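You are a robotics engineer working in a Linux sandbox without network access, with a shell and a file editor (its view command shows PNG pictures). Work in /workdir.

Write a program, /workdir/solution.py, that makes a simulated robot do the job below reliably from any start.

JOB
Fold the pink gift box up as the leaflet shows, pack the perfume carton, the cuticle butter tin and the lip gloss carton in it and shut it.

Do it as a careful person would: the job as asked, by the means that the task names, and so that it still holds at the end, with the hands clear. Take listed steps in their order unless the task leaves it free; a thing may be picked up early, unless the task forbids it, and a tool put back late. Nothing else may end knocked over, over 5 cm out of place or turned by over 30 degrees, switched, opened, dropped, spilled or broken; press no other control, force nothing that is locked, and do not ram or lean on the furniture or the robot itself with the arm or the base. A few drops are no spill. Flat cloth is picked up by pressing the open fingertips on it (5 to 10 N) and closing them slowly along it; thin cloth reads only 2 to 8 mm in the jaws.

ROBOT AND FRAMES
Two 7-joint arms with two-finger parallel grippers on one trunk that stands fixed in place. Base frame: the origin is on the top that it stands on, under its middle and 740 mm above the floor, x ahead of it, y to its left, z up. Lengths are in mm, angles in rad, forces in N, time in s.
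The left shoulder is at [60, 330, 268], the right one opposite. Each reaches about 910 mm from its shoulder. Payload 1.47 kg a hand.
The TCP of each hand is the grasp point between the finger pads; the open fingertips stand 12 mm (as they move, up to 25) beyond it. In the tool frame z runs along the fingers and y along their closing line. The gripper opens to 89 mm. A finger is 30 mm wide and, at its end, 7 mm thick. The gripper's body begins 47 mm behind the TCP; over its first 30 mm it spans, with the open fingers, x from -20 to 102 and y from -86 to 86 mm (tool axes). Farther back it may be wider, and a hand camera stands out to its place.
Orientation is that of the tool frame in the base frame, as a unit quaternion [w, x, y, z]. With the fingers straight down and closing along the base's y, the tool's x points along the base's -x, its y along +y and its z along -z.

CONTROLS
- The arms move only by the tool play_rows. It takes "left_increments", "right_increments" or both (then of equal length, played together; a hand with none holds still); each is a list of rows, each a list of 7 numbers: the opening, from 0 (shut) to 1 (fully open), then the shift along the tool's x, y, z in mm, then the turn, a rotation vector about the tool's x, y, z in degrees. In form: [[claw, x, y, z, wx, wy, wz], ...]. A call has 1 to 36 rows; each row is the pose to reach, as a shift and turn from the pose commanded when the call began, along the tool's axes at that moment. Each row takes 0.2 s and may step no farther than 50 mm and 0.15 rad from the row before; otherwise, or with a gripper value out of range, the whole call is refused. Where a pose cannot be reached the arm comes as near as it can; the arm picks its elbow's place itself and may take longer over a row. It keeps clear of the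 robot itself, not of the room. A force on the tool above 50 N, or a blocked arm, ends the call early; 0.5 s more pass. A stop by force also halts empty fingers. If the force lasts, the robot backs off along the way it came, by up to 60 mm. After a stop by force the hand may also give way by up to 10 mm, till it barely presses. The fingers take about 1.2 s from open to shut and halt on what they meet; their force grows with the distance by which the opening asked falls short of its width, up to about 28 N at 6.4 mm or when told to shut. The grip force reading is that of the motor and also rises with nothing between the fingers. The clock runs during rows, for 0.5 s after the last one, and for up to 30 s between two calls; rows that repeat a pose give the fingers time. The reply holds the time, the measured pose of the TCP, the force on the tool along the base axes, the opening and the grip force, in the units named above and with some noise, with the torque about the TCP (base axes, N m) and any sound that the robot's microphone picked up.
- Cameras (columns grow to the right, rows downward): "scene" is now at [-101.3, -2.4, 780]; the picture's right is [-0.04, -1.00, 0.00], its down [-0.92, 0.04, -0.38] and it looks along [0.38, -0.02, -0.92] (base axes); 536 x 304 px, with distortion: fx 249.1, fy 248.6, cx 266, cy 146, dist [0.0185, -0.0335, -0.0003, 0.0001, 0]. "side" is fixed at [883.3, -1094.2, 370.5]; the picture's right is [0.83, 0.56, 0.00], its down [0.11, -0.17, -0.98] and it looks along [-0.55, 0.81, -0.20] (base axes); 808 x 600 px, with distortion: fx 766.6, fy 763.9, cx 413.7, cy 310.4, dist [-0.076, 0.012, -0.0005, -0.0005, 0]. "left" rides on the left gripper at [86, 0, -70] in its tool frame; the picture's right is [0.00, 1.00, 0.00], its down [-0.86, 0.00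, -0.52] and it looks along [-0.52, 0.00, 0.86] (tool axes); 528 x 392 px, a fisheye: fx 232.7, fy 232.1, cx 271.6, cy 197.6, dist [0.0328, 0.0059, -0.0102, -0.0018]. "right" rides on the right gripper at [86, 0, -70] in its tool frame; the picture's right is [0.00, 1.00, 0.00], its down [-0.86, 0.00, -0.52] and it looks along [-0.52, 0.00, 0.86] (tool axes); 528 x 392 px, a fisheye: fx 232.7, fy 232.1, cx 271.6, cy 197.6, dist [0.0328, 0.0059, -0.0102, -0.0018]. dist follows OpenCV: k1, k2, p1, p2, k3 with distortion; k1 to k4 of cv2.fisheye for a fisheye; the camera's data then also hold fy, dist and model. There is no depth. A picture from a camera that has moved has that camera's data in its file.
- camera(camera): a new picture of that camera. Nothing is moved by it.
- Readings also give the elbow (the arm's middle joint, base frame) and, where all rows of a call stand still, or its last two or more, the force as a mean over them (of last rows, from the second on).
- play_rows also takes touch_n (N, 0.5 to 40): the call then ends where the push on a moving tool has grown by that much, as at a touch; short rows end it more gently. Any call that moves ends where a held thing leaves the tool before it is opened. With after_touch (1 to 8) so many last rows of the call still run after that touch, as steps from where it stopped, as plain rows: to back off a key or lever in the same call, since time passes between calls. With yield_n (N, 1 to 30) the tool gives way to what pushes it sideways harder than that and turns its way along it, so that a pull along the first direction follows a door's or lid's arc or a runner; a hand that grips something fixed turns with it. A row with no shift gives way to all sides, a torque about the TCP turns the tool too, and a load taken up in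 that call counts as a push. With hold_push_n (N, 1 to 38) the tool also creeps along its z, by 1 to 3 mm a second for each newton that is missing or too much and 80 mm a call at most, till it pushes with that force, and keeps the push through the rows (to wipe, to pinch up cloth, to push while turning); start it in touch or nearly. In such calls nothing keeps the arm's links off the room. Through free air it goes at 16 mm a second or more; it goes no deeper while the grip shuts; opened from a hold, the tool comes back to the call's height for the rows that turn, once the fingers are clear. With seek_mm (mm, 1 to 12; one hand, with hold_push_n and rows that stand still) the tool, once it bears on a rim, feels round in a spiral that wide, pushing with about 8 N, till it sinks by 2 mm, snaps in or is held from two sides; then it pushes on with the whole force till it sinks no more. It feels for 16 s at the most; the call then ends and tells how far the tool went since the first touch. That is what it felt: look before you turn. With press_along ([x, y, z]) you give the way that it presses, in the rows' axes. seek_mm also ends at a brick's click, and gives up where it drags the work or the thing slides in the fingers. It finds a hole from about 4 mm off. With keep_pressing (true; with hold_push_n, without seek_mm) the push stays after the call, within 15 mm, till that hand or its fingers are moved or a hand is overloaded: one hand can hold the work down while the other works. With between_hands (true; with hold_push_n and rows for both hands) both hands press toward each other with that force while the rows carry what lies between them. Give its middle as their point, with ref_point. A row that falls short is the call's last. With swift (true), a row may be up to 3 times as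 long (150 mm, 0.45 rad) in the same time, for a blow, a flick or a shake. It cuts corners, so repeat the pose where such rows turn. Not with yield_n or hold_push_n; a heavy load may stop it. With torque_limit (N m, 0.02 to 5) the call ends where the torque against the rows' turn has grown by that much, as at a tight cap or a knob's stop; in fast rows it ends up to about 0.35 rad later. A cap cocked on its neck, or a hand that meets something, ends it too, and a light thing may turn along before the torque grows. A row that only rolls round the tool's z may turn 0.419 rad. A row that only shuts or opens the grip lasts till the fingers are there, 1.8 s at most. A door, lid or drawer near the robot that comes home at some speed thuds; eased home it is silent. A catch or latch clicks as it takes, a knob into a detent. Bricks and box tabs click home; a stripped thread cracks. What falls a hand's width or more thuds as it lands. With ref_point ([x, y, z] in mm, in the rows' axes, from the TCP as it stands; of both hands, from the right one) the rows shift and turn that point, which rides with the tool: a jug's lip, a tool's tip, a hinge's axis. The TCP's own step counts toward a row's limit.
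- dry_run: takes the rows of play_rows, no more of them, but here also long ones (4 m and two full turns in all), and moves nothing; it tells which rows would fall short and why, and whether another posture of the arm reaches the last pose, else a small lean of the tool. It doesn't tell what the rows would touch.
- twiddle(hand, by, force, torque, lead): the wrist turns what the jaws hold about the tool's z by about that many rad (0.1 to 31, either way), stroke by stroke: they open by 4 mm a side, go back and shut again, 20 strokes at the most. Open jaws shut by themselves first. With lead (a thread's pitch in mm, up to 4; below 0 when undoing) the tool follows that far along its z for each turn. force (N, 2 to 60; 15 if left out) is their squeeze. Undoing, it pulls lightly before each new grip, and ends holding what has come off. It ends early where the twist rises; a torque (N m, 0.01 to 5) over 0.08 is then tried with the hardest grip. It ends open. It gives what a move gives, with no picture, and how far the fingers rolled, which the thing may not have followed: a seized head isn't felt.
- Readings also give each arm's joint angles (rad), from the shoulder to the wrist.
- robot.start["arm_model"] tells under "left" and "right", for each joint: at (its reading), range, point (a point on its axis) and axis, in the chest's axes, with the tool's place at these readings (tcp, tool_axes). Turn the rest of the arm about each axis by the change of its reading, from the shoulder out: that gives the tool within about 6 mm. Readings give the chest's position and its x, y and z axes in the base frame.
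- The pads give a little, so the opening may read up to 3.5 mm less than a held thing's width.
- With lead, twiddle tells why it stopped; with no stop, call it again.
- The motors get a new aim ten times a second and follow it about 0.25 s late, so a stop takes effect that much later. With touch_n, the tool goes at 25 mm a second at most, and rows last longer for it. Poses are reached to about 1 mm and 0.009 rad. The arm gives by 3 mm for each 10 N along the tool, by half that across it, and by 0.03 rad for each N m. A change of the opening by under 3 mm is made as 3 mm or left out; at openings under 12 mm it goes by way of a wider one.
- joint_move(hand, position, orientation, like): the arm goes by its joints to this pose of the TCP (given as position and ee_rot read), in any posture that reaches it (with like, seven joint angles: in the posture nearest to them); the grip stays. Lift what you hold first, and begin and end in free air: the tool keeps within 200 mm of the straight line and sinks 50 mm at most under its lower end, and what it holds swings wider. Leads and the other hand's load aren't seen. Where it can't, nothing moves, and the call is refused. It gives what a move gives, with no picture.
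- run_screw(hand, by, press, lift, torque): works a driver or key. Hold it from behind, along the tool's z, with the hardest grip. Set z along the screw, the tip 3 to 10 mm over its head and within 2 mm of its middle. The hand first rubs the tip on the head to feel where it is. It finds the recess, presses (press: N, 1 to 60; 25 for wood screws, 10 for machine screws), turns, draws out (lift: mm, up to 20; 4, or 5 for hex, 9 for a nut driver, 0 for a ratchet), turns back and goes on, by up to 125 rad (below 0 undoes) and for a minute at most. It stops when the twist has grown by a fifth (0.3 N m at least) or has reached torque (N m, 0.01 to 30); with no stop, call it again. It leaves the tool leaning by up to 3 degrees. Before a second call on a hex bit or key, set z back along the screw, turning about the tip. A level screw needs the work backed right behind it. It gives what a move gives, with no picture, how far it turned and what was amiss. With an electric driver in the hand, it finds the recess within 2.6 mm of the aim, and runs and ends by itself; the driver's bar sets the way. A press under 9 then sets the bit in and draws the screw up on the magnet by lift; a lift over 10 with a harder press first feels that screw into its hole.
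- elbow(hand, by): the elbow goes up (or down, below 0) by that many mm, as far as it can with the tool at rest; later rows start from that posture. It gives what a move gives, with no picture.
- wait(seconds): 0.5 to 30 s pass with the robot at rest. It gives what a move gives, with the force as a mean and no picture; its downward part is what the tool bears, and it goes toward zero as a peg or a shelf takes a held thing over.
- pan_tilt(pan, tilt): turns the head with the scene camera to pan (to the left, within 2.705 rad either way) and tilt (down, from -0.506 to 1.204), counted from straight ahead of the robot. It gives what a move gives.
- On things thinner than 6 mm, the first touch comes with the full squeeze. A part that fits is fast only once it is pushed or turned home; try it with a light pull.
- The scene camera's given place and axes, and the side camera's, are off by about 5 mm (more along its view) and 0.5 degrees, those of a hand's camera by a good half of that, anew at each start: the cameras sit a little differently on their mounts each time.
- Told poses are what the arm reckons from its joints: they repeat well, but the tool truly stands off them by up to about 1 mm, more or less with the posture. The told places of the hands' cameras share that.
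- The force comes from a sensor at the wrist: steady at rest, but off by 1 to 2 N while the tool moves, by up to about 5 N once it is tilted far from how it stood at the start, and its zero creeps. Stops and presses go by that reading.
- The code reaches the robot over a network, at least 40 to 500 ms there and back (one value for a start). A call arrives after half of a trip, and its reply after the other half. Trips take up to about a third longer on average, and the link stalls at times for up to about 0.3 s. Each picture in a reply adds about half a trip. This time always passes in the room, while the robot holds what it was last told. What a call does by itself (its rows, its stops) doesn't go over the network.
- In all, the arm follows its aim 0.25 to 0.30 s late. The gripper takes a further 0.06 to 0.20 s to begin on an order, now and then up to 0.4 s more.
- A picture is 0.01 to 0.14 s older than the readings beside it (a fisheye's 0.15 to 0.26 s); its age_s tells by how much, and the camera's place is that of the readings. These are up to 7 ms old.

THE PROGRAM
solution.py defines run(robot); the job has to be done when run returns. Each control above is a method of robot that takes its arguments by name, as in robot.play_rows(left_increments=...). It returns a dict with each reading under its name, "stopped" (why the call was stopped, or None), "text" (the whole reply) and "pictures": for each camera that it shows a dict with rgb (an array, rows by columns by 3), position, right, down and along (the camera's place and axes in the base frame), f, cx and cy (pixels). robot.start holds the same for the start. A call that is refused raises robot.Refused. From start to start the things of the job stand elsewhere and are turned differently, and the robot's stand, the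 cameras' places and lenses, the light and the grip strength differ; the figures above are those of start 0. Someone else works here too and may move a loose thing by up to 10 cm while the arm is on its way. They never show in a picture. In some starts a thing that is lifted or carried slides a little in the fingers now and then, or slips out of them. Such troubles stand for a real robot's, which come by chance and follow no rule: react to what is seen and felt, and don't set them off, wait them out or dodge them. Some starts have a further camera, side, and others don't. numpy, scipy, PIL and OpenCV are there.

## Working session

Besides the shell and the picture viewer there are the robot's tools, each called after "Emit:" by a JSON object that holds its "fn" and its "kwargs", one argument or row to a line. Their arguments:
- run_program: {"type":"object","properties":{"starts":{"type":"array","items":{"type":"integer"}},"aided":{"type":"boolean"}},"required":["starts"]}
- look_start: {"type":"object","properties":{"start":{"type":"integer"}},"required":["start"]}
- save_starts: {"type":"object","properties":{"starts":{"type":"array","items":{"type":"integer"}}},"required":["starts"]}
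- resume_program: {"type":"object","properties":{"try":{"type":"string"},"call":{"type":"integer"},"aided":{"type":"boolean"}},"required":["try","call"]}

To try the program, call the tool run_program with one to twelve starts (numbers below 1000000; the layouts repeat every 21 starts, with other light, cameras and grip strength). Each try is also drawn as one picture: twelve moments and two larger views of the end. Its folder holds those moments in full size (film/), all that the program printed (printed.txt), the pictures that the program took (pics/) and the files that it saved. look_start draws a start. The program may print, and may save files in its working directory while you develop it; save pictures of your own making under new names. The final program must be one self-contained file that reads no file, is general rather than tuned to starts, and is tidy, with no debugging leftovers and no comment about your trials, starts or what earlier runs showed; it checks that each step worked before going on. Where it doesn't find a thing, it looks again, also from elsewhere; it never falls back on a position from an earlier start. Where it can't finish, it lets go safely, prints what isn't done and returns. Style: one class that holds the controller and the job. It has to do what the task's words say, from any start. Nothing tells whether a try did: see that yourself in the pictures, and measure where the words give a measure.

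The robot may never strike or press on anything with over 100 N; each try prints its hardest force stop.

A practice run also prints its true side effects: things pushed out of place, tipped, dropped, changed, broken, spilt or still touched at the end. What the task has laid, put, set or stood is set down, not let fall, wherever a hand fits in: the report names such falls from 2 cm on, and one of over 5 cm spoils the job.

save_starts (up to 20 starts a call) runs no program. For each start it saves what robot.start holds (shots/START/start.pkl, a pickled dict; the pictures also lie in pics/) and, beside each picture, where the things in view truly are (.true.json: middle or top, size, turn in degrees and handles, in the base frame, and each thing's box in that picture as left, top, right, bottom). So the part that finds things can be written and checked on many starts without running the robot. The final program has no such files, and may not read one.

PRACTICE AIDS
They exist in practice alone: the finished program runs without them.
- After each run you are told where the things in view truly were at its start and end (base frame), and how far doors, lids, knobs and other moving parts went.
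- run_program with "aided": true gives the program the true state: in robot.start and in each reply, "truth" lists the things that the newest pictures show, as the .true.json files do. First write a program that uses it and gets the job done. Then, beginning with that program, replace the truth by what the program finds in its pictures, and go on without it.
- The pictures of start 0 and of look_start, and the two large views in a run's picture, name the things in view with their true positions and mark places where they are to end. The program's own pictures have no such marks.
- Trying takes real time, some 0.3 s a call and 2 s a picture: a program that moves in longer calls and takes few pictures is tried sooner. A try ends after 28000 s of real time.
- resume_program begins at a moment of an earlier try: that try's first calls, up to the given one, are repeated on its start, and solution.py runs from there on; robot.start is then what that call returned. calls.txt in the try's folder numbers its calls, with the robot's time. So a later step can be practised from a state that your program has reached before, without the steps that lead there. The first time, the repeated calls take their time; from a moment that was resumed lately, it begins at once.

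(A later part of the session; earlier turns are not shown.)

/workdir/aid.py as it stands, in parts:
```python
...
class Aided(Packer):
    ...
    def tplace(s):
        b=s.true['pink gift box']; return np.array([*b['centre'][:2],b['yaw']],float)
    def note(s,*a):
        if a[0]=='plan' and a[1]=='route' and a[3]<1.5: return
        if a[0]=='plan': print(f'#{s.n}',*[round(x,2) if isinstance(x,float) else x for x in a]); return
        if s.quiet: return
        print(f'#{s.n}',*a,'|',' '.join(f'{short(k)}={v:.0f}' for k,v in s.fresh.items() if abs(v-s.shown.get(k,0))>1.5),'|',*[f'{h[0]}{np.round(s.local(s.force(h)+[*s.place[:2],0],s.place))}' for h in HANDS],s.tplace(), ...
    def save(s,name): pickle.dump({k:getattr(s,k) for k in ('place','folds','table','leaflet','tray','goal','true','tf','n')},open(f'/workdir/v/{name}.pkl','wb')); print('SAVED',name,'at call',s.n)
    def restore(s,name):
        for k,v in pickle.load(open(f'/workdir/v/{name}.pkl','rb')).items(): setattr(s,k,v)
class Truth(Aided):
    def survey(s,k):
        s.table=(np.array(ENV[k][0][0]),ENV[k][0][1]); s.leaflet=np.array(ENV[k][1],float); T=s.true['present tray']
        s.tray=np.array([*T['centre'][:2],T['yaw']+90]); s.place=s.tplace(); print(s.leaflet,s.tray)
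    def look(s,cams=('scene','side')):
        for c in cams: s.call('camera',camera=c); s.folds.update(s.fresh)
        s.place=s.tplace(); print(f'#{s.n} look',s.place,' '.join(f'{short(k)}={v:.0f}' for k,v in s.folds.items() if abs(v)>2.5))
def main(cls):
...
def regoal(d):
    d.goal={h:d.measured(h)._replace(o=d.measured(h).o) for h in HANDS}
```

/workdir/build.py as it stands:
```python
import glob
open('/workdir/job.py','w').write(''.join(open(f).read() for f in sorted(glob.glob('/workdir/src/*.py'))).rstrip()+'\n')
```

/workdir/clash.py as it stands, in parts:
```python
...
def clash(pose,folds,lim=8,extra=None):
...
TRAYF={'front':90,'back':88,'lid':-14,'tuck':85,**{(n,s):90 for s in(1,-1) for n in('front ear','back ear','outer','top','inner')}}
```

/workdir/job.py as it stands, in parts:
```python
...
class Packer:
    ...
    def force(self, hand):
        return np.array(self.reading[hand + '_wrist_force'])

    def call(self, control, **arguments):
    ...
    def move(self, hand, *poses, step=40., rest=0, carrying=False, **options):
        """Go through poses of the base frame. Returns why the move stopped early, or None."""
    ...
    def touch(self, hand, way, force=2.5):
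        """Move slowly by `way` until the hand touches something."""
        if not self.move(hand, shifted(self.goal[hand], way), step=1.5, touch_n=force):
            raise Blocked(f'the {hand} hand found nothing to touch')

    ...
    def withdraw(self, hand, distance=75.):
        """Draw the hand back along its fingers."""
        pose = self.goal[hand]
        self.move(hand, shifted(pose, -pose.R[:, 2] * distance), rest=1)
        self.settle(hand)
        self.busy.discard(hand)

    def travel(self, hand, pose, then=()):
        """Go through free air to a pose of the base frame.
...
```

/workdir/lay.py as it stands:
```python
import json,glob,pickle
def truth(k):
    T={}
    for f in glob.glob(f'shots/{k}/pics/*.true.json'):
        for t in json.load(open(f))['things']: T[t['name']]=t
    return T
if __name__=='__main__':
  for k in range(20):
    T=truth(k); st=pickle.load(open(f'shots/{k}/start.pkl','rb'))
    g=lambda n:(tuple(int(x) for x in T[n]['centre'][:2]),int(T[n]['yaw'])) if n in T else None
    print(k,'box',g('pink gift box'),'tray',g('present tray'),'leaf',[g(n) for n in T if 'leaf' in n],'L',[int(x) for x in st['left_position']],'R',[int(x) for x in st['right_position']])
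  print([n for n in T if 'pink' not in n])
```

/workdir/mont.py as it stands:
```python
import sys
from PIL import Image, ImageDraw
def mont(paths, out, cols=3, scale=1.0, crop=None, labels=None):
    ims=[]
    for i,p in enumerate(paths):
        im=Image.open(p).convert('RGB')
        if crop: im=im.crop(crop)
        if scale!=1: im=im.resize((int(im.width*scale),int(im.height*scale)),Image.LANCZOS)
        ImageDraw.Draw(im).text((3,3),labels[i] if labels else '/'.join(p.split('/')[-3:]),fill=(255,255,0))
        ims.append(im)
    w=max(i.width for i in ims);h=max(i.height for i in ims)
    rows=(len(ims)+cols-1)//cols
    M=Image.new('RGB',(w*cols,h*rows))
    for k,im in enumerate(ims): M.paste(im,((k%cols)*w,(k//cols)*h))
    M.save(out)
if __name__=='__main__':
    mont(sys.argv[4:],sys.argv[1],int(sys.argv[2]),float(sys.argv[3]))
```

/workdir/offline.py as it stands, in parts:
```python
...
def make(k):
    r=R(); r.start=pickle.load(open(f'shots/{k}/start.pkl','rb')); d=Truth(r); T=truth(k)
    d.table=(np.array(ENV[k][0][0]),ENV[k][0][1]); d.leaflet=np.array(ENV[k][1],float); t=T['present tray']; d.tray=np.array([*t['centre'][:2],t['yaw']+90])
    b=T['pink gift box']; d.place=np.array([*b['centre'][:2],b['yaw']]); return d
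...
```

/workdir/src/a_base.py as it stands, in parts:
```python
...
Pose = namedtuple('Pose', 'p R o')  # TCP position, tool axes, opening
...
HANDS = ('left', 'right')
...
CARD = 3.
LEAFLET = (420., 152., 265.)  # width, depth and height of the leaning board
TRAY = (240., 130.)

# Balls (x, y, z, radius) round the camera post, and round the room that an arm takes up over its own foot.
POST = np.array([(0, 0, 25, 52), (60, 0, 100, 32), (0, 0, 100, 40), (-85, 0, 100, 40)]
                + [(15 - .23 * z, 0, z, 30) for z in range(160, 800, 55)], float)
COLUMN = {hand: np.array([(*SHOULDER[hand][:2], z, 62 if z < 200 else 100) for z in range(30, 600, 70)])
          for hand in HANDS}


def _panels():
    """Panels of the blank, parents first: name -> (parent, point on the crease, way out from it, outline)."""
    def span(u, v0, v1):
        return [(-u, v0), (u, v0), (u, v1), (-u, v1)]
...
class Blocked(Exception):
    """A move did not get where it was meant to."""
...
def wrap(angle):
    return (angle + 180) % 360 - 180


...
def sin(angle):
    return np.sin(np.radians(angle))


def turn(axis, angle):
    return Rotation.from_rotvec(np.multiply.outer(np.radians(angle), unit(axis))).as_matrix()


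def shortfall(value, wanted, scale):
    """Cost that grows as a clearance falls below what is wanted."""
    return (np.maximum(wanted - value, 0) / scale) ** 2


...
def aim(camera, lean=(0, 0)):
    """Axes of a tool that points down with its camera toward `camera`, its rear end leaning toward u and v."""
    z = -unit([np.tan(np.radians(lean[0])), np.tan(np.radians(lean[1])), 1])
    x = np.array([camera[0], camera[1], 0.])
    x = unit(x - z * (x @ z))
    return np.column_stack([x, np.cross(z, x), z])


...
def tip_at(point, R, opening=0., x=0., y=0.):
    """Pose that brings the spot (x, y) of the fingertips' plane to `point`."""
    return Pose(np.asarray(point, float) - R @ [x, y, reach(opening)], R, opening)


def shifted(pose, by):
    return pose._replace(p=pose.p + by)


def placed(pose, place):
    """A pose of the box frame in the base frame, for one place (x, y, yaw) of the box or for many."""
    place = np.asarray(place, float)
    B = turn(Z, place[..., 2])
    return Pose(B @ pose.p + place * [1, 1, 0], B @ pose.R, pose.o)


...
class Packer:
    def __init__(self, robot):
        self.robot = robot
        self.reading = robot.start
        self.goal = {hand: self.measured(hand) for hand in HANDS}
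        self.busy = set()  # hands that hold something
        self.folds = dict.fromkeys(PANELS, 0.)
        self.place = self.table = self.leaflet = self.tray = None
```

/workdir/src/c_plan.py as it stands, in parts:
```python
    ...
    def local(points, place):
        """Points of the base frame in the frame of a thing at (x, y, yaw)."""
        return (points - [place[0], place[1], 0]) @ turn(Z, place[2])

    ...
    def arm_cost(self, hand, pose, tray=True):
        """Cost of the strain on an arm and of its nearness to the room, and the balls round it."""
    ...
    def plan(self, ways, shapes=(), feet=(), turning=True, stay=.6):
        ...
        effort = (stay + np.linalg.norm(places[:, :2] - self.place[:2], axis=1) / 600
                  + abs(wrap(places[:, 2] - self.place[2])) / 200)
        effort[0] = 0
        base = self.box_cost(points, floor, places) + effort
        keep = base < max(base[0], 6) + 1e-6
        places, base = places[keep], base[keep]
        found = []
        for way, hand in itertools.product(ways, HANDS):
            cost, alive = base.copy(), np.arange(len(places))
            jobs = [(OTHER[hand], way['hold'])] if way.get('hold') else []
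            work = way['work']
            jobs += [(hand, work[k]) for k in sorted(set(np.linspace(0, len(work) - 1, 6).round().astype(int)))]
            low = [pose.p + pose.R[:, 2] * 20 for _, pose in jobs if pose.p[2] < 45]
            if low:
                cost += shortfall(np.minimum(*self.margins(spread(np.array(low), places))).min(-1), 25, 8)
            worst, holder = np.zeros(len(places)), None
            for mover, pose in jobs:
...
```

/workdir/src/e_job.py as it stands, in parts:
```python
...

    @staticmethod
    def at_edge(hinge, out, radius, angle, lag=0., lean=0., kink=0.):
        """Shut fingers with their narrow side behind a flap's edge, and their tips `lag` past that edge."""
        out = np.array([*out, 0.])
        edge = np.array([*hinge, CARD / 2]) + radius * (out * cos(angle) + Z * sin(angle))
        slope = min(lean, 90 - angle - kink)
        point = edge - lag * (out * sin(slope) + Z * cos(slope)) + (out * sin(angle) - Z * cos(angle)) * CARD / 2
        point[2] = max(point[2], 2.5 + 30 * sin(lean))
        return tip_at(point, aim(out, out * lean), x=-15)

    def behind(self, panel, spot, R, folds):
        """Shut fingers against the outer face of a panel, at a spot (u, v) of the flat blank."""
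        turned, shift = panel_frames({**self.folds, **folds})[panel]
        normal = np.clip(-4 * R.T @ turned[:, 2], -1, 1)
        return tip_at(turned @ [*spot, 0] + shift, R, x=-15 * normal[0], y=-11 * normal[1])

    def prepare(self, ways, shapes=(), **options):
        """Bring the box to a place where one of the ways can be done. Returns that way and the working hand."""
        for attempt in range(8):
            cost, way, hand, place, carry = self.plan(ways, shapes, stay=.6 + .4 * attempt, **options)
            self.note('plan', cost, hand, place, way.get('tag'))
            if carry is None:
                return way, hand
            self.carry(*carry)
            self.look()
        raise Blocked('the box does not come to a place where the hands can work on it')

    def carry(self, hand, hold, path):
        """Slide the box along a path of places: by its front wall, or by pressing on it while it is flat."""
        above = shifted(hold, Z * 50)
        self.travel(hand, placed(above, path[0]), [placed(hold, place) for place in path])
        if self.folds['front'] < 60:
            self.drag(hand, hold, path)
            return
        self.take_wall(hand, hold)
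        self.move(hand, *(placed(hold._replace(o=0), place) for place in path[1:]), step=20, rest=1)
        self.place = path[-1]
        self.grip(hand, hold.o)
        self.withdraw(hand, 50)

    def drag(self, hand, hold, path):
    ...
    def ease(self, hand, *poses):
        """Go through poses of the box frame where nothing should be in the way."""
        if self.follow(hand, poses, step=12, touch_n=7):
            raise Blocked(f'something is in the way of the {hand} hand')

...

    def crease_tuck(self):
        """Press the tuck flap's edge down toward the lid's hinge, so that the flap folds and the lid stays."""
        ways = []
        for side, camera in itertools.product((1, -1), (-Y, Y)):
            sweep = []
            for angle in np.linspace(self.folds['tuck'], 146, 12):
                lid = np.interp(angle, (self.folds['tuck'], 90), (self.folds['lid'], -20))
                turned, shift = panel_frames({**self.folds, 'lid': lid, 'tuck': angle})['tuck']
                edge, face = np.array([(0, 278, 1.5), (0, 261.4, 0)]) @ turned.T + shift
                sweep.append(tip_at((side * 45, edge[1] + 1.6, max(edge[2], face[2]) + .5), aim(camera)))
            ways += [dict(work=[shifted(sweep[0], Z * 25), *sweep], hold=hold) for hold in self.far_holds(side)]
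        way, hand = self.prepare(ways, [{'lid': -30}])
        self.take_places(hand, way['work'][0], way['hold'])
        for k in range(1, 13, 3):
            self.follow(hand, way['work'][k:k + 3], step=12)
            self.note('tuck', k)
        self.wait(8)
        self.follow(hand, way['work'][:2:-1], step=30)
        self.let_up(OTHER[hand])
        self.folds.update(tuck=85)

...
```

```bash
cd /workdir && python - <<'E'
s=open('src/a_base.py').read()
s=s.replace('''TRAY = (240., 130.)
''','''TRAY = (240., 130.)

# The presents: length, width, height, and the way into the box. Each station of that way has the present's u and v,
# its height over the floor, its tilt toward the box's middle and its twist.
Present = namedtuple('Present', 'length width height way')
PRESENTS = {
    'perfume carton': Present(70, 36, 18, ((-24, 0, 80, 8, 0), (-26, 2, 14, 12, 0), (-30, 4, 3, 14, 0), (-51, 10, 2, 15, 0))),
    'cuticle butter tin': Present(47, 47, 17, ((17, -10, 80, 3, 0), (19, -12, 14, 3, 0), (19, -14, 3, 3, 0), (3, -19, 2, 0, 0))),
    'lip gloss carton': Present(95, 20, 17, ((20, -2, 80, 4, 35), (20, -2, 27, 4, 35), (38, 0, 27, 10, 0), (52, 0, 24, 12, 0),
                                             (52, 1, 3, 12, 0), (53, 5.5, 2, 12, 0))),
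}
''')
open('src/a_base.py','w').write(s)
s=open('src/c_plan.py').read()
s=s.replace("cost, alive = base.copy(), np.arange(len(places))","cost, alive = base + way.get('extra', {}).get(hand, 0), np.arange(len(places))")
open('src/c_plan.py','w').write(s)
s=open('src/e_job.py').read()
a=s.index("    def crease_tuck")
s=s[:a]+'''    @staticmethod
    def grasp(present, pitch):
        """The hand on a present, in a frame on the middle of its top with x along its length."""
        return tip_at((0, 0, -9.5), aim(X, (pitch, 0)), present.width)

    def way_in(self, present, pitch, side):
        """Poses of the box frame that take a present down into the box, the camera toward the front."""
        grasp, poses = self.grasp(present, pitch), []
        for u, v, height, tilt, twist in present.way:
            R = turn(Y, -tilt * np.sign(u) * side) @ turn(Z, twist * side - 90)
            top = [side * u, v, CARD + height + present.width / 2 * sin(tilt)] + R[:, 2] * present.height
            poses.append(Pose(top + R @ grasp.p, R @ grasp.R, 0))
        return poses

    def pick_plan(self, name, hand, pitch):
        """Cost and pose of the best grip of one hand on a present."""
        present, (x, y, top, yaw) = PRESENTS[name], self.presents[name]
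        turns = np.arange(0, 360, 15 if present.length == present.width else 180)
        grips = shifted(placed(self.grasp(present, pitch), [(x, y, yaw + by) for by in turns]), Z * top)
        cost = self.arm_cost(hand, grips, tray=False)[0]
        fingers = grips.p[:, None] + np.array([(dx, dy * (present.width / 2 + 18), 0) for dx in (-15, 0, 15)
                                               for dy in (-1, 1)]) @ np.swapaxes(grips.R, 1, 2)
        for other, (*centre, _, angle) in self.presents.items():
            if other != name:
                beyond = abs(self.local(fingers, (*centre, angle))[..., :2]) - np.array(PRESENTS[other][:2]) / 2
                cost += shortfall(beyond.max(-1).min(-1), 8, 5)
        k = cost.argmin()
        return cost[k], Pose(grips.p[k], grips.R[k], present.width + 18)

    def pack(self, name):
        present, ways = PRESENTS[name], []
        for pitch, side in itertools.product((12, 24), self.packing_sides):
            extra = {hand: self.pick_plan(name, hand, pitch)[0] + pitch / 100 for hand in HANDS}
            work = [pose._replace(o=present.width) for pose in self.way_in(present, pitch, side)]
            ways.append(dict(work=work, extra=extra, pitch=pitch, side=side, tag=(pitch, side, extra)))
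        way, hand = self.prepare(ways)
        self.packing_sides = (way['side'],)
        grip = self.pick_plan(name, hand, way['pitch'])[1]
        self.travel(hand, shifted(grip, Z * 70), [grip] + [placed(pose, self.place) for pose in way['work']])
        self.move(hand, shifted(grip, Z * 25), rest=1)
        if self.move(hand, grip, step=12, touch_n=7):
            raise Blocked(f'something is in the way of the {hand} hand')
        self.grip(hand, 0)
        self.note('grip', self.reading[hand + '_opening'])
        self.move(hand, shifted(self.goal[hand], Z * 40), step=20, rest=2, carrying=True)
        self.note('lift', self.reading[hand + '_opening'], self.force(hand)[2])
        poses = self.way_in(present, way['pitch'], way['side'])
        self.travel(hand, placed(poses[0], self.place))
        self.call('camera', camera=hand)
        self.ease(hand, *poses[1:])
        self.note('down')
        self.touch(hand, -Z * 8, 3)
        self.note('touch', self.local(self.goal[hand].p, self.place) - poses[-1].p)
        self.grip(hand, present.width + 5)
        self.note('open', self.reading[hand + '_opening'])
        self.withdraw(hand, 85)

'''+s[a:]
open('src/e_job.py','w').write(s)
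s=open('src/a_base.py').read()
s=s.replace("        self.place = self.table = self.leaflet = self.tray = None\n","        self.place = self.table = self.leaflet = self.tray = None\n        self.presents = {}  # name -> x, y, height of the top, yaw\n        self.packing_sides = (1, -1)\n")
open('src/a_base.py','w').write(s)
E
python build.py; cat > t.py <<'E'
from clash import *
from offline import make,Stop
from lay import truth
print({k:v for k,v in truth(9).items() if 'carton' in k or 'tin' in k})
d=make(9); f={**TRAYF,'tuck':18,'lid':-12}
extra={}
for name,P in PRESENTS.items():
  for pitch in (12,24):
    W=d.way_in(P,pitch,1)
    for k,p in enumerate(W):
        print(name[:7],pitch,k,clash(p._replace(o=P.width+5*(k==len(W)-1)),f,7,extra))
    q=W[-1]._replace(o=P.width+5)
    print('   out',[clash(shifted(q,-q.R[:,2]*s),f,3,extra) for s in (20,40,60)])
  u,v=P.way[-1][:2]
  g=np.array([(a,b,z) for a in np.linspace(-P.width/2,P.width/2,15) for b in np.linspace(-P.length/2,P.length/2,25) for z in (8,P.height+1.5)])
  if P.width==P.length: g=g[np.hypot(g[:,0],g[:,1])<=23]
  extra[name[:4]]=g*[.95,.97,1]+[u,v,0]
E
python t.py
```

```text
{'perfume carton': {'name': 'perfume carton', 'centre': [505.0, 158.0, 13.0], 'size': [70.0, 36.0, 18.0], 'yaw': -65.0, 'tilt': 0, 'foot_top_z': [4.0, 22.0], 'box': [210, 102, 258, 141]}, 'cuticle butter tin': {'name': 'cuticle butter tin', 'centre': [432.0, 125.0, 13.0], 'size': [47.0, 47.0, 17.0], 'yaw': -65.0, 'tilt': 0, 'foot_top_z': [4.0, 21.0], 'box': [195, 64, 228, 95]}, 'lip gloss carton': {'name': 'lip gloss carton', 'centre': [569.0, 187.0, 13.0], 'size': [95.0, 20.0, 17.0], 'yaw': -65.0, 'tilt': 0, 'foot_top_z': [4.0, 21.0], 'box': [227, 140, 280, 173]}}
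perfume 12 0 
perfume 12 1 
perfume 12 2 floor:tip-=7
perfume 12 3 floor:tip-=5 i-:fin+=6
   out ['', '', '']
perfume 24 0 
perfume 24 1 
perfume 24 2 floor:tip-=4 front:body0=5 table=7
perfume 24 3 floor:tip-=3 front:body1=6 o-:kn+=6 t-:kn+=3 i-:kn+=3 table=5
   out ['', '', '']
cuticle 12 0 
cuticle 12 1 
cuticle 12 2 t+:kn2-=6 i+:kn2-=6
cuticle 12 3 front:kn+=6 perf:fin+=1
   out ['', '', '']
cuticle 24 0 
cuticle 24 1 front:kn+=4
cuticle 24 2 floor:tip+=4 front:kn2+=-3 fe+:kn2-=5 o+:kn2-=7 t+:kn2-=0 i+:kn2-=0
cuticle 24 3 floor:tip+=4 front:kn+=-7 perf:fin+=1
   out ['front:fin+=-4', 'front:fin+=-6', 'front:tip-=-2']
lip glo 12 0 
lip glo 12 1 
lip glo 12 2 
lip glo 12 3 
lip glo 12 4 floor:tip+=6 t+:kn-=4 i+:kn-=4 cuti:fin+=3
lip glo 12 5 floor:tip+=5 t+:kn-=3 i+:kn-=3 cuti:fin+=1
   out ['', '', '']
lip glo 24 0 
lip glo 24 1 
lip glo 24 2 
lip glo 24 3 
lip glo 24 4 floor:tip+=3 front:body0=2 fe+:kn-=5 o+:kn2-=6 t+:kn-=1 i+:kn-=1 cuti:fin+=3 table=6
lip glo 24 5 floor:tip+=2 front:body0=6 fe+:kn-=2 o+:kn2-=5 t+:kn-=-2 i+:kn-=-2 cuti:fin+=1 table=4
   out ['', '', '']
```

```bash
cd /workdir && cat > t.py <<'E'
from clash import *
from offline import make,Stop
from lay import truth
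d=make(9); d.table=(np.array([0,0,0.]),(5000,5000)); d.leaflet=np.array([3000,0,0.])
for k in range(20):
    T=truth(k); d.presents={n:(*T[n]['centre'][:2],T[n]['foot_top_z'][1],T[n]['yaw']) for n in PRESENTS if n in T}
    s=''
    for n in d.presents:
        s+=f" | {n[:4]} {np.array(d.presents[n][:2]).astype(int)} "+' '.join(f"{min(d.pick_plan(n,h,p)[0] for h in HANDS):.1f}" for p in (0,12,24))
    print(k,s)
E
python t.py
```

```text
0  | perf [242 240] 0.4 0.1 0.0 | cuti [234 160] 0.0 0.0 0.0 | lip  [249 309] 6.7 0.4 0.0
1  | perf [236 231] 0.3 0.2 0.0 | cuti [208 306] 16.3 1.9 0.0 | lip  [261 166] 0.0 0.0 0.0
2  | perf [ 186 -546] 0.6 0.0 0.0 | cuti [ 107 -556] 3.0 0.0 0.0 | lip  [ 256 -538] 0.0 0.0 0.0
3  | perf [ 205 -554] 0.0 0.0 0.0 | cuti [ 277 -519] 0.0 0.0 0.0 | lip  [ 142 -585] 0.0 0.0 0.0
4  | perf [ 203 -553] 0.0 0.0 0.0 | cuti [ 277 -521] 0.0 0.0 0.0 | lip  [ 139 -580] 0.0 0.0 0.0
5  | perf [174 188] 0.3 3.3 0.0 | cuti [ 95 199] 8.3 0.5 0.2 | lip  [243 179] 0.0 0.0 0.0
6  | perf [428  42] 0.0 0.0 0.0 | cuti [477 106] 0.0 0.0 0.0 | lip  [386 -13] 0.0 0.0 0.0
7  | perf [  57 -566] 2.5 0.9 0.4 | cuti [  48 -487] 36.9 6.6 0.4 | lip  [  65 -636] 0.2 0.2 0.2
8  | perf [137 498] 18.7 2.8 0.0 | cuti [ 62 472] 49.5 11.8 0.4 | lip  [203 521] 1.8 0.0 0.0
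9  | perf [505 158] 0.0 0.0 0.0 | cuti [432 125] 0.0 0.0 0.0 | lip  [569 187] 0.0 0.0 0.0
10  | perf [372  78] 0.0 0.0 0.0 | cuti [448 103] 0.0 0.0 0.0 | lip  [305  56] 0.0 0.0 0.0
11  | perf [ 155 -503] 12.7 0.4 0.0 | cuti [ 235 -496] 1.5 0.0 0.0 | lip  [  85 -510] 20.6 1.5 0.1
12  | perf [ 103 -551] 4.0 0.7 0.1 | cuti [ 141 -622] 0.0 0.0 0.0 | lip  [  71 -489] 35.1 15.8 2.7
13  | perf [224 256] 1.4 0.3 0.0 | cuti [225 336] 20.8 3.0 0.0 | lip  [223 186] 0.0 0.0 0.0
14  | perf [ 233 -525] 0.1 0.0 0.0 | cuti [ 173 -471] 21.1 1.7 0.0 | lip  [ 285 -571] 0.0 0.0 0.0
15  | perf [111 189] 10.4 7.9 0.4 | cuti [191 188] 0.2 0.0 0.0 | lip  [ 41 189] 19.2 12.4 2.9
16  | perf [ 212 -532] 0.4 0.0 0.0 | cuti [ 193 -610] 0.0 0.0 0.0 | lip  [ 228 -464] 6.5 0.0 0.0
17  | perf [ 75 504] 24.8 2.6 0.2 | cuti [154 495] 16.2 0.7 0.0 | lip  [  6 513] 16.8 1.9 1.1
18  | perf [  92 -523] 13.5 0.4 0.1 | cuti [  16 -549] 5.3 0.8 0.8 | lip  [ 158 -501] 12.9 0.2 0.0
19  | perf [ 110 -569] 1.1 0.0 0.0 | cuti [  69 -500] 27.7 3.5 0.2 | lip  [ 146 -629] 0.0 0.0 0.0
```

```bash
cd /workdir && python - <<'E'
s=open('src/a_base.py').read()
a=s.index("PRESENTS = {"); b=s.index("}\n",a)+2
s=s[:a]+'''PRESENTS = {
    'perfume carton': Present(70, 36, 18, ((-24, 2, 80, 8, 0), (-26, 4, 14, 12, 0), (-30, 6, 3, 14, 0), (-52, 10, 2, 15, 0))),
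    'cuticle butter tin': Present(47, 47, 17, ((17, 6, 80, 3, 0), (18, 14, 14, 3, 0), (18, 16, 3, 3, 0), (3, 24, 2, 0, 0))),
    'lip gloss carton': Present(95, 20, 17, ((20, -2, 80, 4, 35), (20, -2, 27, 4, 35), (38, 0, 27, 10, 0), (54, 0, 24, 14, 0),
                                             (54, 1, 3, 14, 0), (55, 5.5, 2, 14, 0))),
}
'''+s[b:]
open('src/a_base.py','w').write(s)
s=open('src/e_job.py').read()
s=s.replace('''        grasp, poses = self.grasp(present, pitch), []
        for u, v, height, tilt, twist in present.way:
            R = turn(Y, -tilt * np.sign(u) * side) @ turn(Z, twist * side - 90)
            top = [side * u, v, CARD + height + present.width / 2 * sin(tilt)] + R[:, 2] * present.height
''','''        grasp, tip, poses = self.grasp(present, pitch), max(pitch - 21, 0), []
        for u, v, height, tilt, twist in present.way:
            R = turn(Y, -tilt * np.sign(u) * side) @ turn(Z, twist * side - 90) @ turn(Y, -tip)
            height += CARD + present.width / 2 * sin(tilt) + present.length / 2 * sin(tip)
            top = [side * u, v, height] + R[:, 2] * present.height
''').replace("itertools.product((12, 24), self.packing_sides)","itertools.product((12, 21, 30), self.packing_sides)")
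open('src/e_job.py','w').write(s)
E
python build.py; cat > t.py <<'E'
from clash import *
from offline import make,Stop
d=make(9); f={**TRAYF,'tuck':18,'lid':-12}
extra={}
for name,P in PRESENTS.items():
  for pitch in (12,21,30):
    W=d.way_in(P,pitch,1)
    q=W[-1]._replace(o=P.width+5)
    print(name[:7],pitch,[clash(p._replace(o=P.width+5*(k==len(W)-1)),f,5,extra) for k,p in enumerate(W)],'   out',[clash(shifted(q,-q.R[:,2]*s),f,3,extra) for s in (20,40,60)])
  u,v=P.way[-1][:2]
  g=np.array([(a,b,z) for a in np.linspace(-P.width/2,P.width/2,15) for b in np.linspace(-P.length/2,P.length/2,25) for z in (8,P.height+1.5)])
  if P.width==P.length: g=g[np.hypot(g[:,0],g[:,1])<=23]
  extra[name[:4]]=g*[.95,.97,1]+[u,v,0]
E
python t.py
python - <<'E'
s=open('/workdir/aid.py').read()
s=s.replace("        s.place=s.tplace(); print(f'#{s.n} look'","        s.presents={n:(*s.true[n]['centre'][:2],s.true[n]['foot_top_z'][1],s.true[n]['yaw']) for n in PRESENTS if n in s.true}\n        s.place=s.tplace(); print(f'#{s.n} look'")
s=s.replace("class Truth(Aided):","    def items(s): print('   items',*[f\"{n[:4]} {s.local(np.array(s.true[n]['centre']),s.tplace())} yaw {wrap(s.true[n]['yaw']-s.tplace()[2]):.0f} tilt {s.true[n]['tilt']}\" for n in PRESENTS if n in s.true])\nclass Truth(Aided):")
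open('/workdir/aid.py','w').write(s)
E
cat > solution.py <<'E'
import sys; sys.path.insert(0,'/workdir')
from aid import *
@main(Truth)
def run(d):
    d.restore('s9i'); regoal(d); d.n=344; d.look()
    for n in PRESENTS:
        d.pack(n); d.look(('left','right','scene')); d.items()
    d.save('s9p')
E
```

```text
perfume 12 ['', '', '', 'i-:fin+=5']    out ['', '', '']
perfume 21 ['', '', 'floor:tip-=5', 'floor:tip-=3 t-:kn+=4 i-:fin+=4']    out ['', '', '']
perfume 30 ['', '', '', 'i-:fin+=4']    out ['', '', '']
cuticle 12 ['', '', '', 'perf:fin+=-1']    out ['', '', '']
cuticle 21 ['', '', 'floor:tip+=5 t+:kn2-=2 i+:kn2-=2', 'floor:tip+=5 perf:fin+=-3']    out ['', '', '']
cuticle 30 ['', '', 't+:kn2-=5 i+:kn2-=5', 'perf:fin+=-0']    out ['', '', '']
lip glo 12 ['', '', '', '', 'cuti:fin+=5', 'floor:tip+=4 t+:kn-=4 i+:kn-=4 cuti:fin+=2']    out ['', '', '']
lip glo 21 ['', '', '', '', 'floor:tip+=4 t+:kn-=1 i+:kn-=1', 'floor:tip+=2 fe+:kn-=4 t+:kn-=-1 i+:kn-=-1 cuti:fin+=3 table=5']    out ['', '', '']
lip glo 30 ['', '', '', '', '', '']    out ['', '', '']
```

Emit:
{"fn": "resume_program", "kwargs": {
  "try": "055_start9",
  "call": 344,
  "aided": true
}}

```text
start 9: the program ran to its end; ended at 912 s after 50 calls; force stops 0; side effects: none; picture: runs/060_start9/film.png
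truly, at the start (base frame, mm): pink gift box middle [184.0, -114.0, 2.0], turned 56.0 degrees; perfume carton middle [505.0, 158.0, 13.0], turned -65.0 degrees; pink gift box inside top [181.0, -111.0, 3.0], turned 56.0 degrees; cuticle butter tin middle [432.0, 125.0, 13.0], turned -65.0 degrees; lip gloss carton middle [569.0, 187.0, 13.0], turned -65.0 degrees; pink gift box right front ear middle [318.0, -66.0, 2.0], turned to -0.0 degrees (shut 90.0, open 0.0); present tray middle [496.0, 154.0, 5.0], turned -65.0 degrees; pink gift box front wall middle [255.0, -161.0, 2.0], turned to 0.0 degrees (shut 90.0, open 0.0); pink gift box right outer wall middle [254.0, -10.0, 2.0], turned to -0.0 degrees (shut 90.0, open 0.0); pink gift box right wall top middle [273.0, 19.0, 2.0], turned to 0.0 degrees (shut 90.0, open 0.0); pink gift box right inner wall middle [292.0, 48.0, 2.0], turned to 0.0 degrees (shut 90.0, open 0.0); pink gift box left front ear middle [191.0, -255.0, 2.0], turned to -0.0 degrees (shut 90.0, open 0.0); pink gift box right back ear middle [178.0, 28.0, 2.0], turned to 0.0 degrees (shut 90.0, open 0.0); pink gift box back wall middle [113.0, -66.0, 2.0], turned to -0.0 degrees (shut 90.0, open 0.0); pink gift box left outer wall middle [115.0, -218.0, 2.0], turned to -0.0 degrees (shut 90.0, open 0.0)
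truly, at the end (base frame, mm): pink gift box middle [259.0, 125.0, 2.0], turned 106.0 degrees; perfume carton middle [264.0, 69.0, 12.0], turned 19.0 degrees; pink gift box inside top [255.0, 123.0, 3.0], turned 106.0 degrees; cuticle butter tin middle [236.0, 121.0, 12.0], turned 15.0 degrees; lip gloss carton middle [240.0, 175.0, 12.0], turned 15.0 degrees; pink gift box right wall top middle [235.0, 211.0, 64.0], turned to 94.0 degrees (shut 90.0, open 0.0); pink gift box lid middle [195.0, 107.0, 116.0], turned to -12.2 degrees (shut 90.0, open 0.0); pink gift box front wall middle [311.0, 139.0, 33.0], turned to 90.1 degrees (shut 90.0, open 0.0); pink gift box right inner wall middle [236.0, 208.0, 33.0], turned to 85.3 degrees (shut 90.0, open 0.0); pink gift box right outer wall middle [234.0, 215.0, 33.0], turned to 89.6 degrees (shut 90.0, open 0.0); pink gift box back wall middle [207.0, 110.0, 33.0], turned to 89.3 degrees (shut 90.0, open 0.0); pink gift box right lid wing middle [167.0, 208.0, 116.0], turned to 0.1 degrees (shut 90.0, open 0.0); pink gift box right back ear middle [205.0, 203.0, 32.0], turned to 89.5 degrees (shut 90.0, open 0.0); pink gift box tuck flap middle [186.0, 104.0, 194.0], turned to 18.5 degrees (shut 90.0, open 0.0); pink gift box left wall top middle [283.0, 38.0, 64.0], turned to 94.7 degrees (shut 90.0, open 0.0); pink gift box left inner wall middle [282.0, 41.0, 33.0], turned to 84.7 degrees (shut 90.0, open 0.0)
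truly, parts that move: pink gift box right front ear turns from 90 (shut) to 0 (open) degrees: -0 at the start, -0 to -0 on the way, -0 at the end; pink gift box front wall turns from 90 (shut) to 0 (open) degrees: 0 at the start, 0 to 90.1 on the way, 90.1 at the end; pink gift box right outer wall turns from 90 (shut) to 0 (open) degrees: -0 at the start, -0 to 89.6 on the way, 89.6 at the end; pink gift box right wall top turns from 90 (shut) to 0 (open) degrees: 0 at the start, 0 to 94 on the way, 94 at the end; pink gift box right inner wall turns from 90 (shut) to 0 (open) degrees: 0 at the start, 0 to 85.3 on the way, 85.3 at the end; pink gift box left front ear turns from 90 (shut) to 0 (open) degrees: -0 at the start, -0 to 89.5 on the way, 89.5 at the end; pink gift box right back ear turns from 90 (shut) to 0 (open) degrees: 0 at the start, 0 to 89.5 on the way, 89.5 at the end; pink gift box back wall turns from 90 (shut) to 0 (open) degrees: -0 at the start, -0 to 89.3 on the way, 89.3 at the end
#346 look [260. 125. 105.] front=90 back=88 lid=-12 tuck=18 fe+=90 be+=90 o+=90 t+=94 i+=85 fe-=90 be-=90 o-=90 t-=95 i-=85
#346 plan 0.12 right [260. 125. 105.] (12, 1, {'left': np.float64(0.12), 'right': np.float64(0.12)})
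#351 grip 36.0 | front=90 fe-=90 i-=85 o-=90 t-=95 i+=85 t+=94 o+=90 be-=90 back=89 | l[-0.  1. -0.] r[-0. -0.  1.] [260. 125. 105.] 0
#352 lift 36.0 -0.5 |  | l[-0.  1. -0.] r[-0.  0. -0.] [260. 125. 105.] 0
#355 down | lid=-12 | l[-1.  1. -0.] r[-1. -0. -0.] [260. 125. 105.] 0
#356 touch [ 0.   0.  -1.9] |  | l[-1.  1. -0.] r[-1.  0.  0.] [260. 125. 105.] 0
#357 open 40.9 |  | l[-1.  1. -0.] r[-1. -0. -0.] [260. 125. 105.] 0
#361 look [260. 125. 105.] front=90 back=89 lid=-12 tuck=18 fe+=90 be+=90 o+=90 t+=94 i+=85 fe-=90 be-=90 o-=90 t-=95 i-=85
   items perf [-50.   10.3  12. ] yaw -89 tilt 0 cuti [ -44.5 -166.1   13. ] yaw -170 tilt 0 lip  [ -20.1 -314.5   13. ] yaw -170 tilt 0
#361 plan 0.12 right [260. 125. 105.] (12, 1, {'left': np.float64(0.12), 'right': np.float64(0.12)})
#366 grip 46.7 |  | l[-0.  1. -0.] r[-0.  0.  2.] [260. 125. 105.] 0
#367 lift 46.7 -0.4 |  | l[-0.  1. -0.] r[ 0.  0. -0.] [260. 125. 105.] 0
#371 down |  | l[-1.  1. -0.] r[-0. -1. -1.] [260. 125. 105.] 0
#372 touch [-0.   0.  -1.9] |  | l[-1.  1. -1.] r[-1. -0. -0.] [260. 125. 105.] 0
#373 open 51.6 |  | l[-0.  1. -0.] r[-0. -0. -1.] [260. 125. 105.] 0
#377 look [260. 125. 105.] front=90 back=89 lid=-12 tuck=18 fe+=90 be+=90 o+=90 t+=94 i+=85 fe-=90 be-=90 o-=90 t-=95 i-=85
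   items perf [-55.4   9.7  12. ] yaw -87 tilt 0 cuti [ 2.1 23.3 12. ] yaw -90 tilt 0 lip  [ -20.1 -314.5   13. ] yaw -170 tilt 0
#377 plan 0.17 left [260. 125. 105.] (12, 1, {'left': np.float64(0.12), 'right': np.float64(1.7509837898152298)})
#383 grip 20.0 | tuck=18 | l[-0.  1. -0.] r[-0. -0. -0.] [260. 125. 105.] 0
#384 lift 20.0 -0.6 |  | l[-1.  1. -1.] r[-1. -0. -0.] [260. 125. 105.] 0
#388 down |  | l[-0.  0. -1.] r[-1. -0.  0.] [259. 125. 106.] 0
#389 touch [ 0.   0.  -1.5] |  | l[0. 0. 0.] r[-1. -0. -0.] [259. 125. 106.] 0
#390 open 24.9 |  | l[-0.  1. -0.] r[-1. -0. -0.] [259. 125. 106.] 0
#394 look [259. 125. 106.] front=90 back=89 lid=-12 tuck=18 fe+=90 be+=90 o+=90 t+=94 i+=85 fe-=90 be-=90 o-=90 t-=95 i-=85
   items perf [-55.2  10.6  12. ] yaw -87 tilt 0 cuti [ 2.5 23.2 12. ] yaw -91 tilt 0 lip  [53.3  4.5 12. ] yaw -91 tilt 0
SAVED s9p at call 394
```

```bash
cd /workdir && ls shots/0 shots/0/pics && python mont.py v/m.png 4 0.85 $(for k in $(seq 0 19); do ls shots/$k/pics/*_scene.png; done)
```

```text
shots/0:
pics
start.pkl

shots/0/pics:
000_left.json
000_left.png
000_left.true.json
000_right.json
000_right.png
000_right.true.json
000_scene.json
000_scene.png
000_scene.true.json
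000_side.json
000_side.png
000_side.true.json
```

View /workdir/v/m.png

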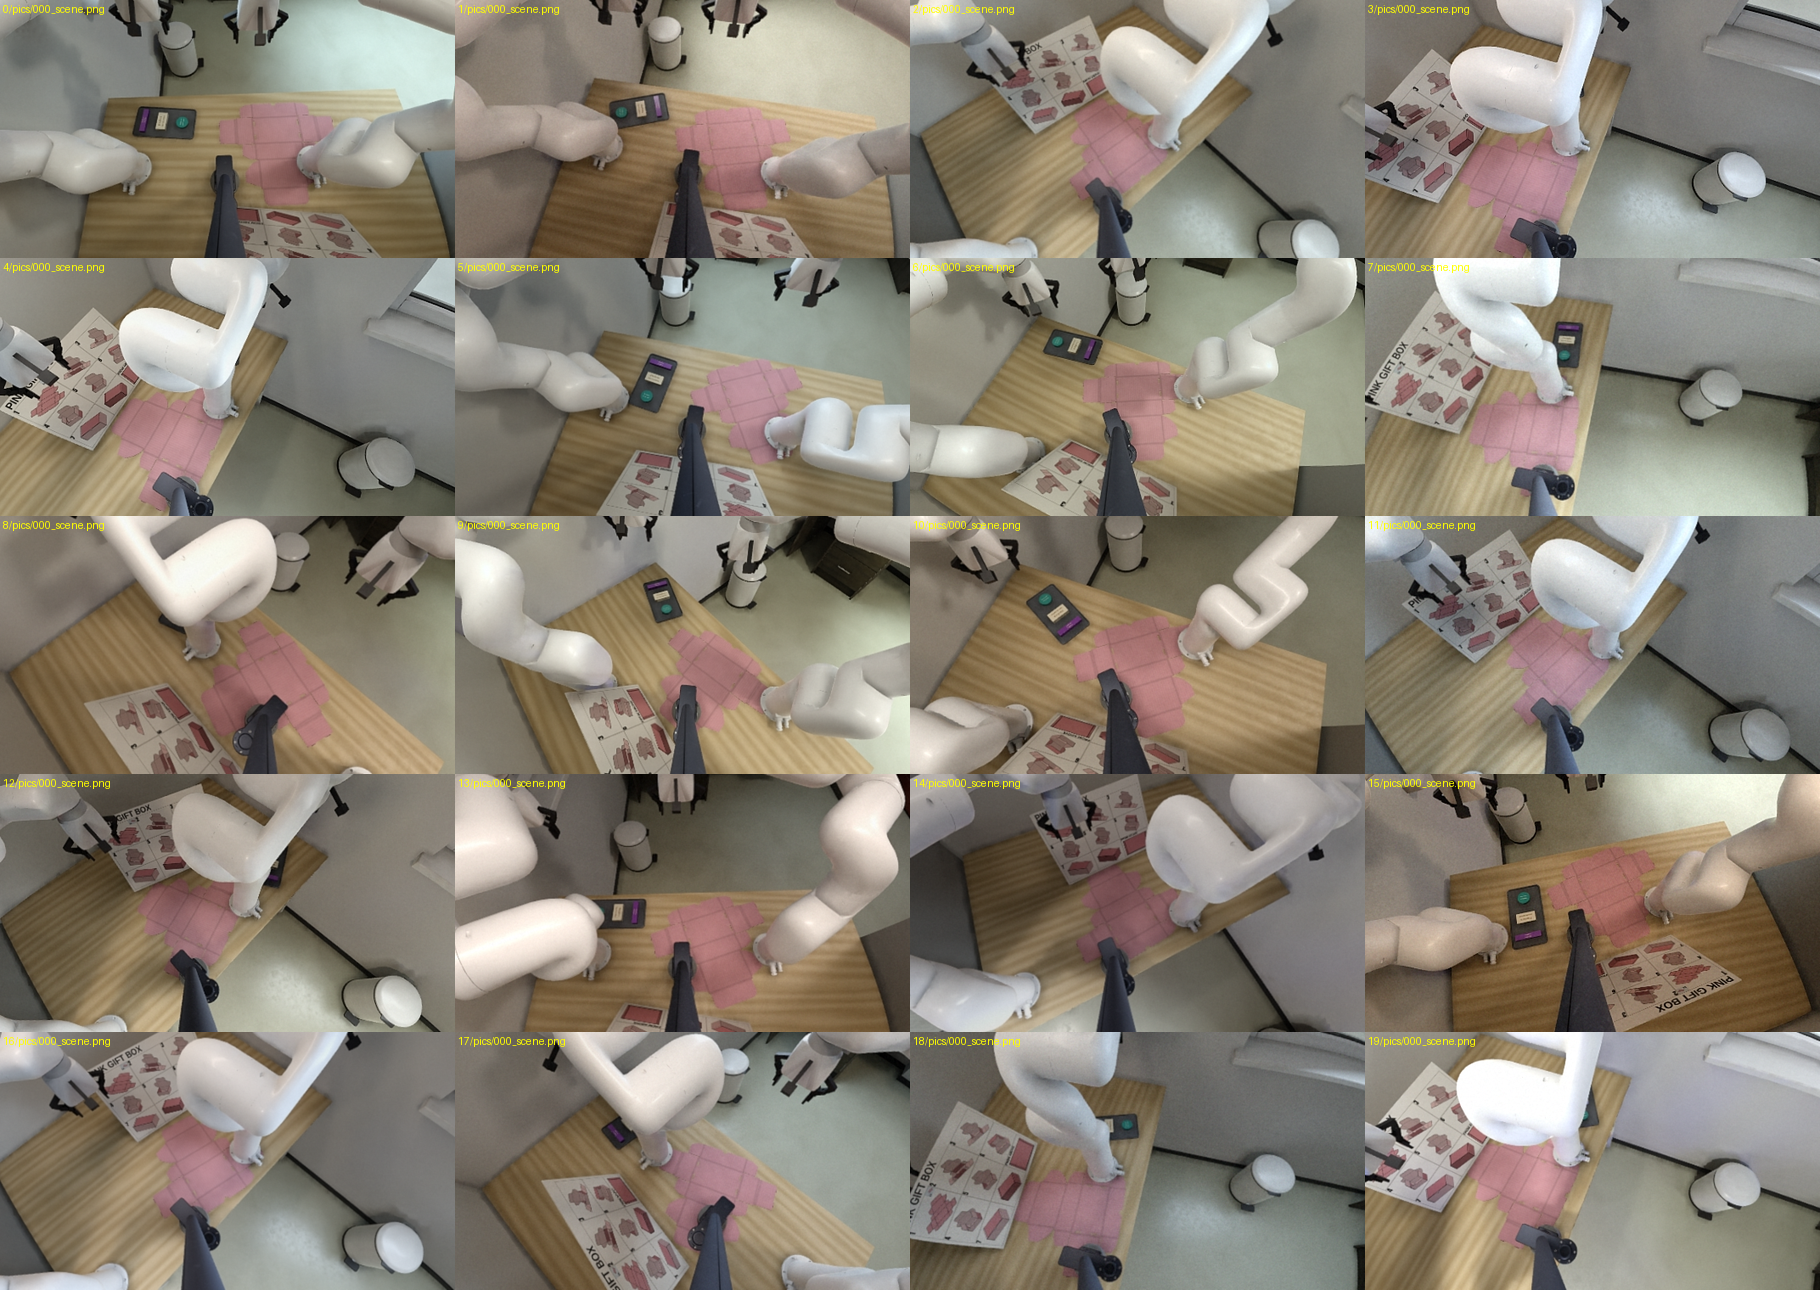

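```bash
cd /workdir && cat cam.py lay.py topv.py && cat shots/9/pics/000_left.json
```

```text
import numpy as np, json, cv2
def load(png):
    c=json.load(open(png[:-4]+'.json')); c={k:(np.array(v) if isinstance(v,list) else v) for k,v in c.items()}
    c['rgb']=cv2.imread(png)[:,:,::-1].copy(); return c
def project(c,P):
    P=np.asarray(P,float); D=P-c['position']; X=D@c['right'];Y=D@c['down'];Z=D@c['along']; k=c['dist']
    if c['model']=='fisheye':
        r=np.hypot(X,Y)+1e-9; t=np.arctan2(r,Z); t2=t*t; s=t*(1+t2*(k[0]+t2*(k[1]+t2*(k[2]+t2*k[3]))))/r; x=X*s;y=Y*s
    else:
        x=X/Z;y=Y/Z;r2=x*x+y*y; g=1+r2*(k[0]+r2*(k[1]+r2*k[4])); x,y=x*g+2*k[2]*x*y+k[3]*(r2+2*x*x),y*g+k[2]*(r2+2*y*y)+2*k[3]*x*y
    return np.stack([c['cx']+c['f']*x,c['cy']+c['fy']*y],-1)
def rect(c,o,a,b,ar,br,s=1.0):
    A,B=np.meshgrid(np.arange(ar[0],ar[1],1/s),np.arange(br[0],br[1],1/s))
    uv=project(c,np.array(o)+A[...,None]*np.array(a)+B[...,None]*np.array(b)).astype(np.float32)
    return cv2.remap(c['rgb'],uv[...,0],uv[...,1],cv2.INTER_CUBIC)
def ray(c,uv):
    p=np.array(uv,float).reshape(-1,1,2); K=np.array([[c['f'],0,c['cx']],[0,c['fy'],c['cy']],[0,0,1]])
    n=(cv2.fisheye.undistortPoints(p,K,np.array(c['dist'])) if c['model']=='fisheye' else cv2.undistortPoints(p,K,np.array(c['dist'])))[:,0]
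    return n[:,:1]*c['right']+n[:,1:]*c['down']+c['along']
def hit(c,uv,z=0):
    r=ray(c,uv); return c['position']+r*((z-c['position'][2])/r[:,2:])
import json,glob,pickle
def truth(k):
    T={}
    for f in glob.glob(f'shots/{k}/pics/*.true.json'):
        for t in json.load(open(f))['things']: T[t['name']]=t
    return T
if __name__=='__main__':
  for k in range(20):
    T=truth(k); st=pickle.load(open(f'shots/{k}/start.pkl','rb'))
    g=lambda n:(tuple(int(x) for x in T[n]['centre'][:2]),int(T[n]['yaw'])) if n in T else None
    print(k,'box',g('pink gift box'),'tray',g('present tray'),'leaf',[g(n) for n in T if 'leaf' in n],'L',[int(x) for x in st['left_position']],'R',[int(x) for x in st['right_position']])
  print([n for n in T if 'pink' not in n])
import sys,cv2,numpy as np
from cam import *
def top(c,s=0.4,X=(-500,800),Y=(-850,850)):
    A,B=np.meshgrid(np.arange(Y[1],Y[0],-1/s),np.arange(X[1],X[0],-1/s))
    P=np.stack([B,A,0*A],-1); uv=project(c,P).astype(np.float32)
    D=P-c['position']; bad=(D@c['along'])/np.linalg.norm(D,axis=-1)<0.55
    im=cv2.remap(c['rgb'],uv[...,0],uv[...,1],cv2.INTER_LINEAR); im[bad]=0
    im=im[:,:,::-1].copy()
    for x in range(-400,801,200):
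        for y in range(-800,801,200): cv2.circle(im,(int((Y[1]-y)*s),int((X[1]-x)*s)),2 if x or y else 4,(0,255,255),-1)
    return im
if __name__=='__main__':
    ims=[]
    for k in sys.argv[1:]:
        im=top(load(f'shots/{k}/pics/000_scene.png'),0.3); cv2.putText(im,k,(5,20),0,.7,(255,255,255),2); ims.append(im)
    while len(ims)%3: ims.append(ims[0]*0)
    cv2.imwrite('v/a.png',np.vstack([np.hstack(ims[i:i+3]) for i in range(0,len(ims),3)]))
{"position": [419.6, 222.4, 394.9], "right": [-0.0018, 1.0, 0.0004], "down": [0.8566, 0.0014, 0.516], "along": [0.516, 0.0012, -0.8566], "f": 232.7, "cx": 271.6, "cy": 197.6, "fy": 232.1, "dist": [0.0328, 0.0059, -0.0102, -0.0018], "model": "fisheye", "age_s": 0.167}
```

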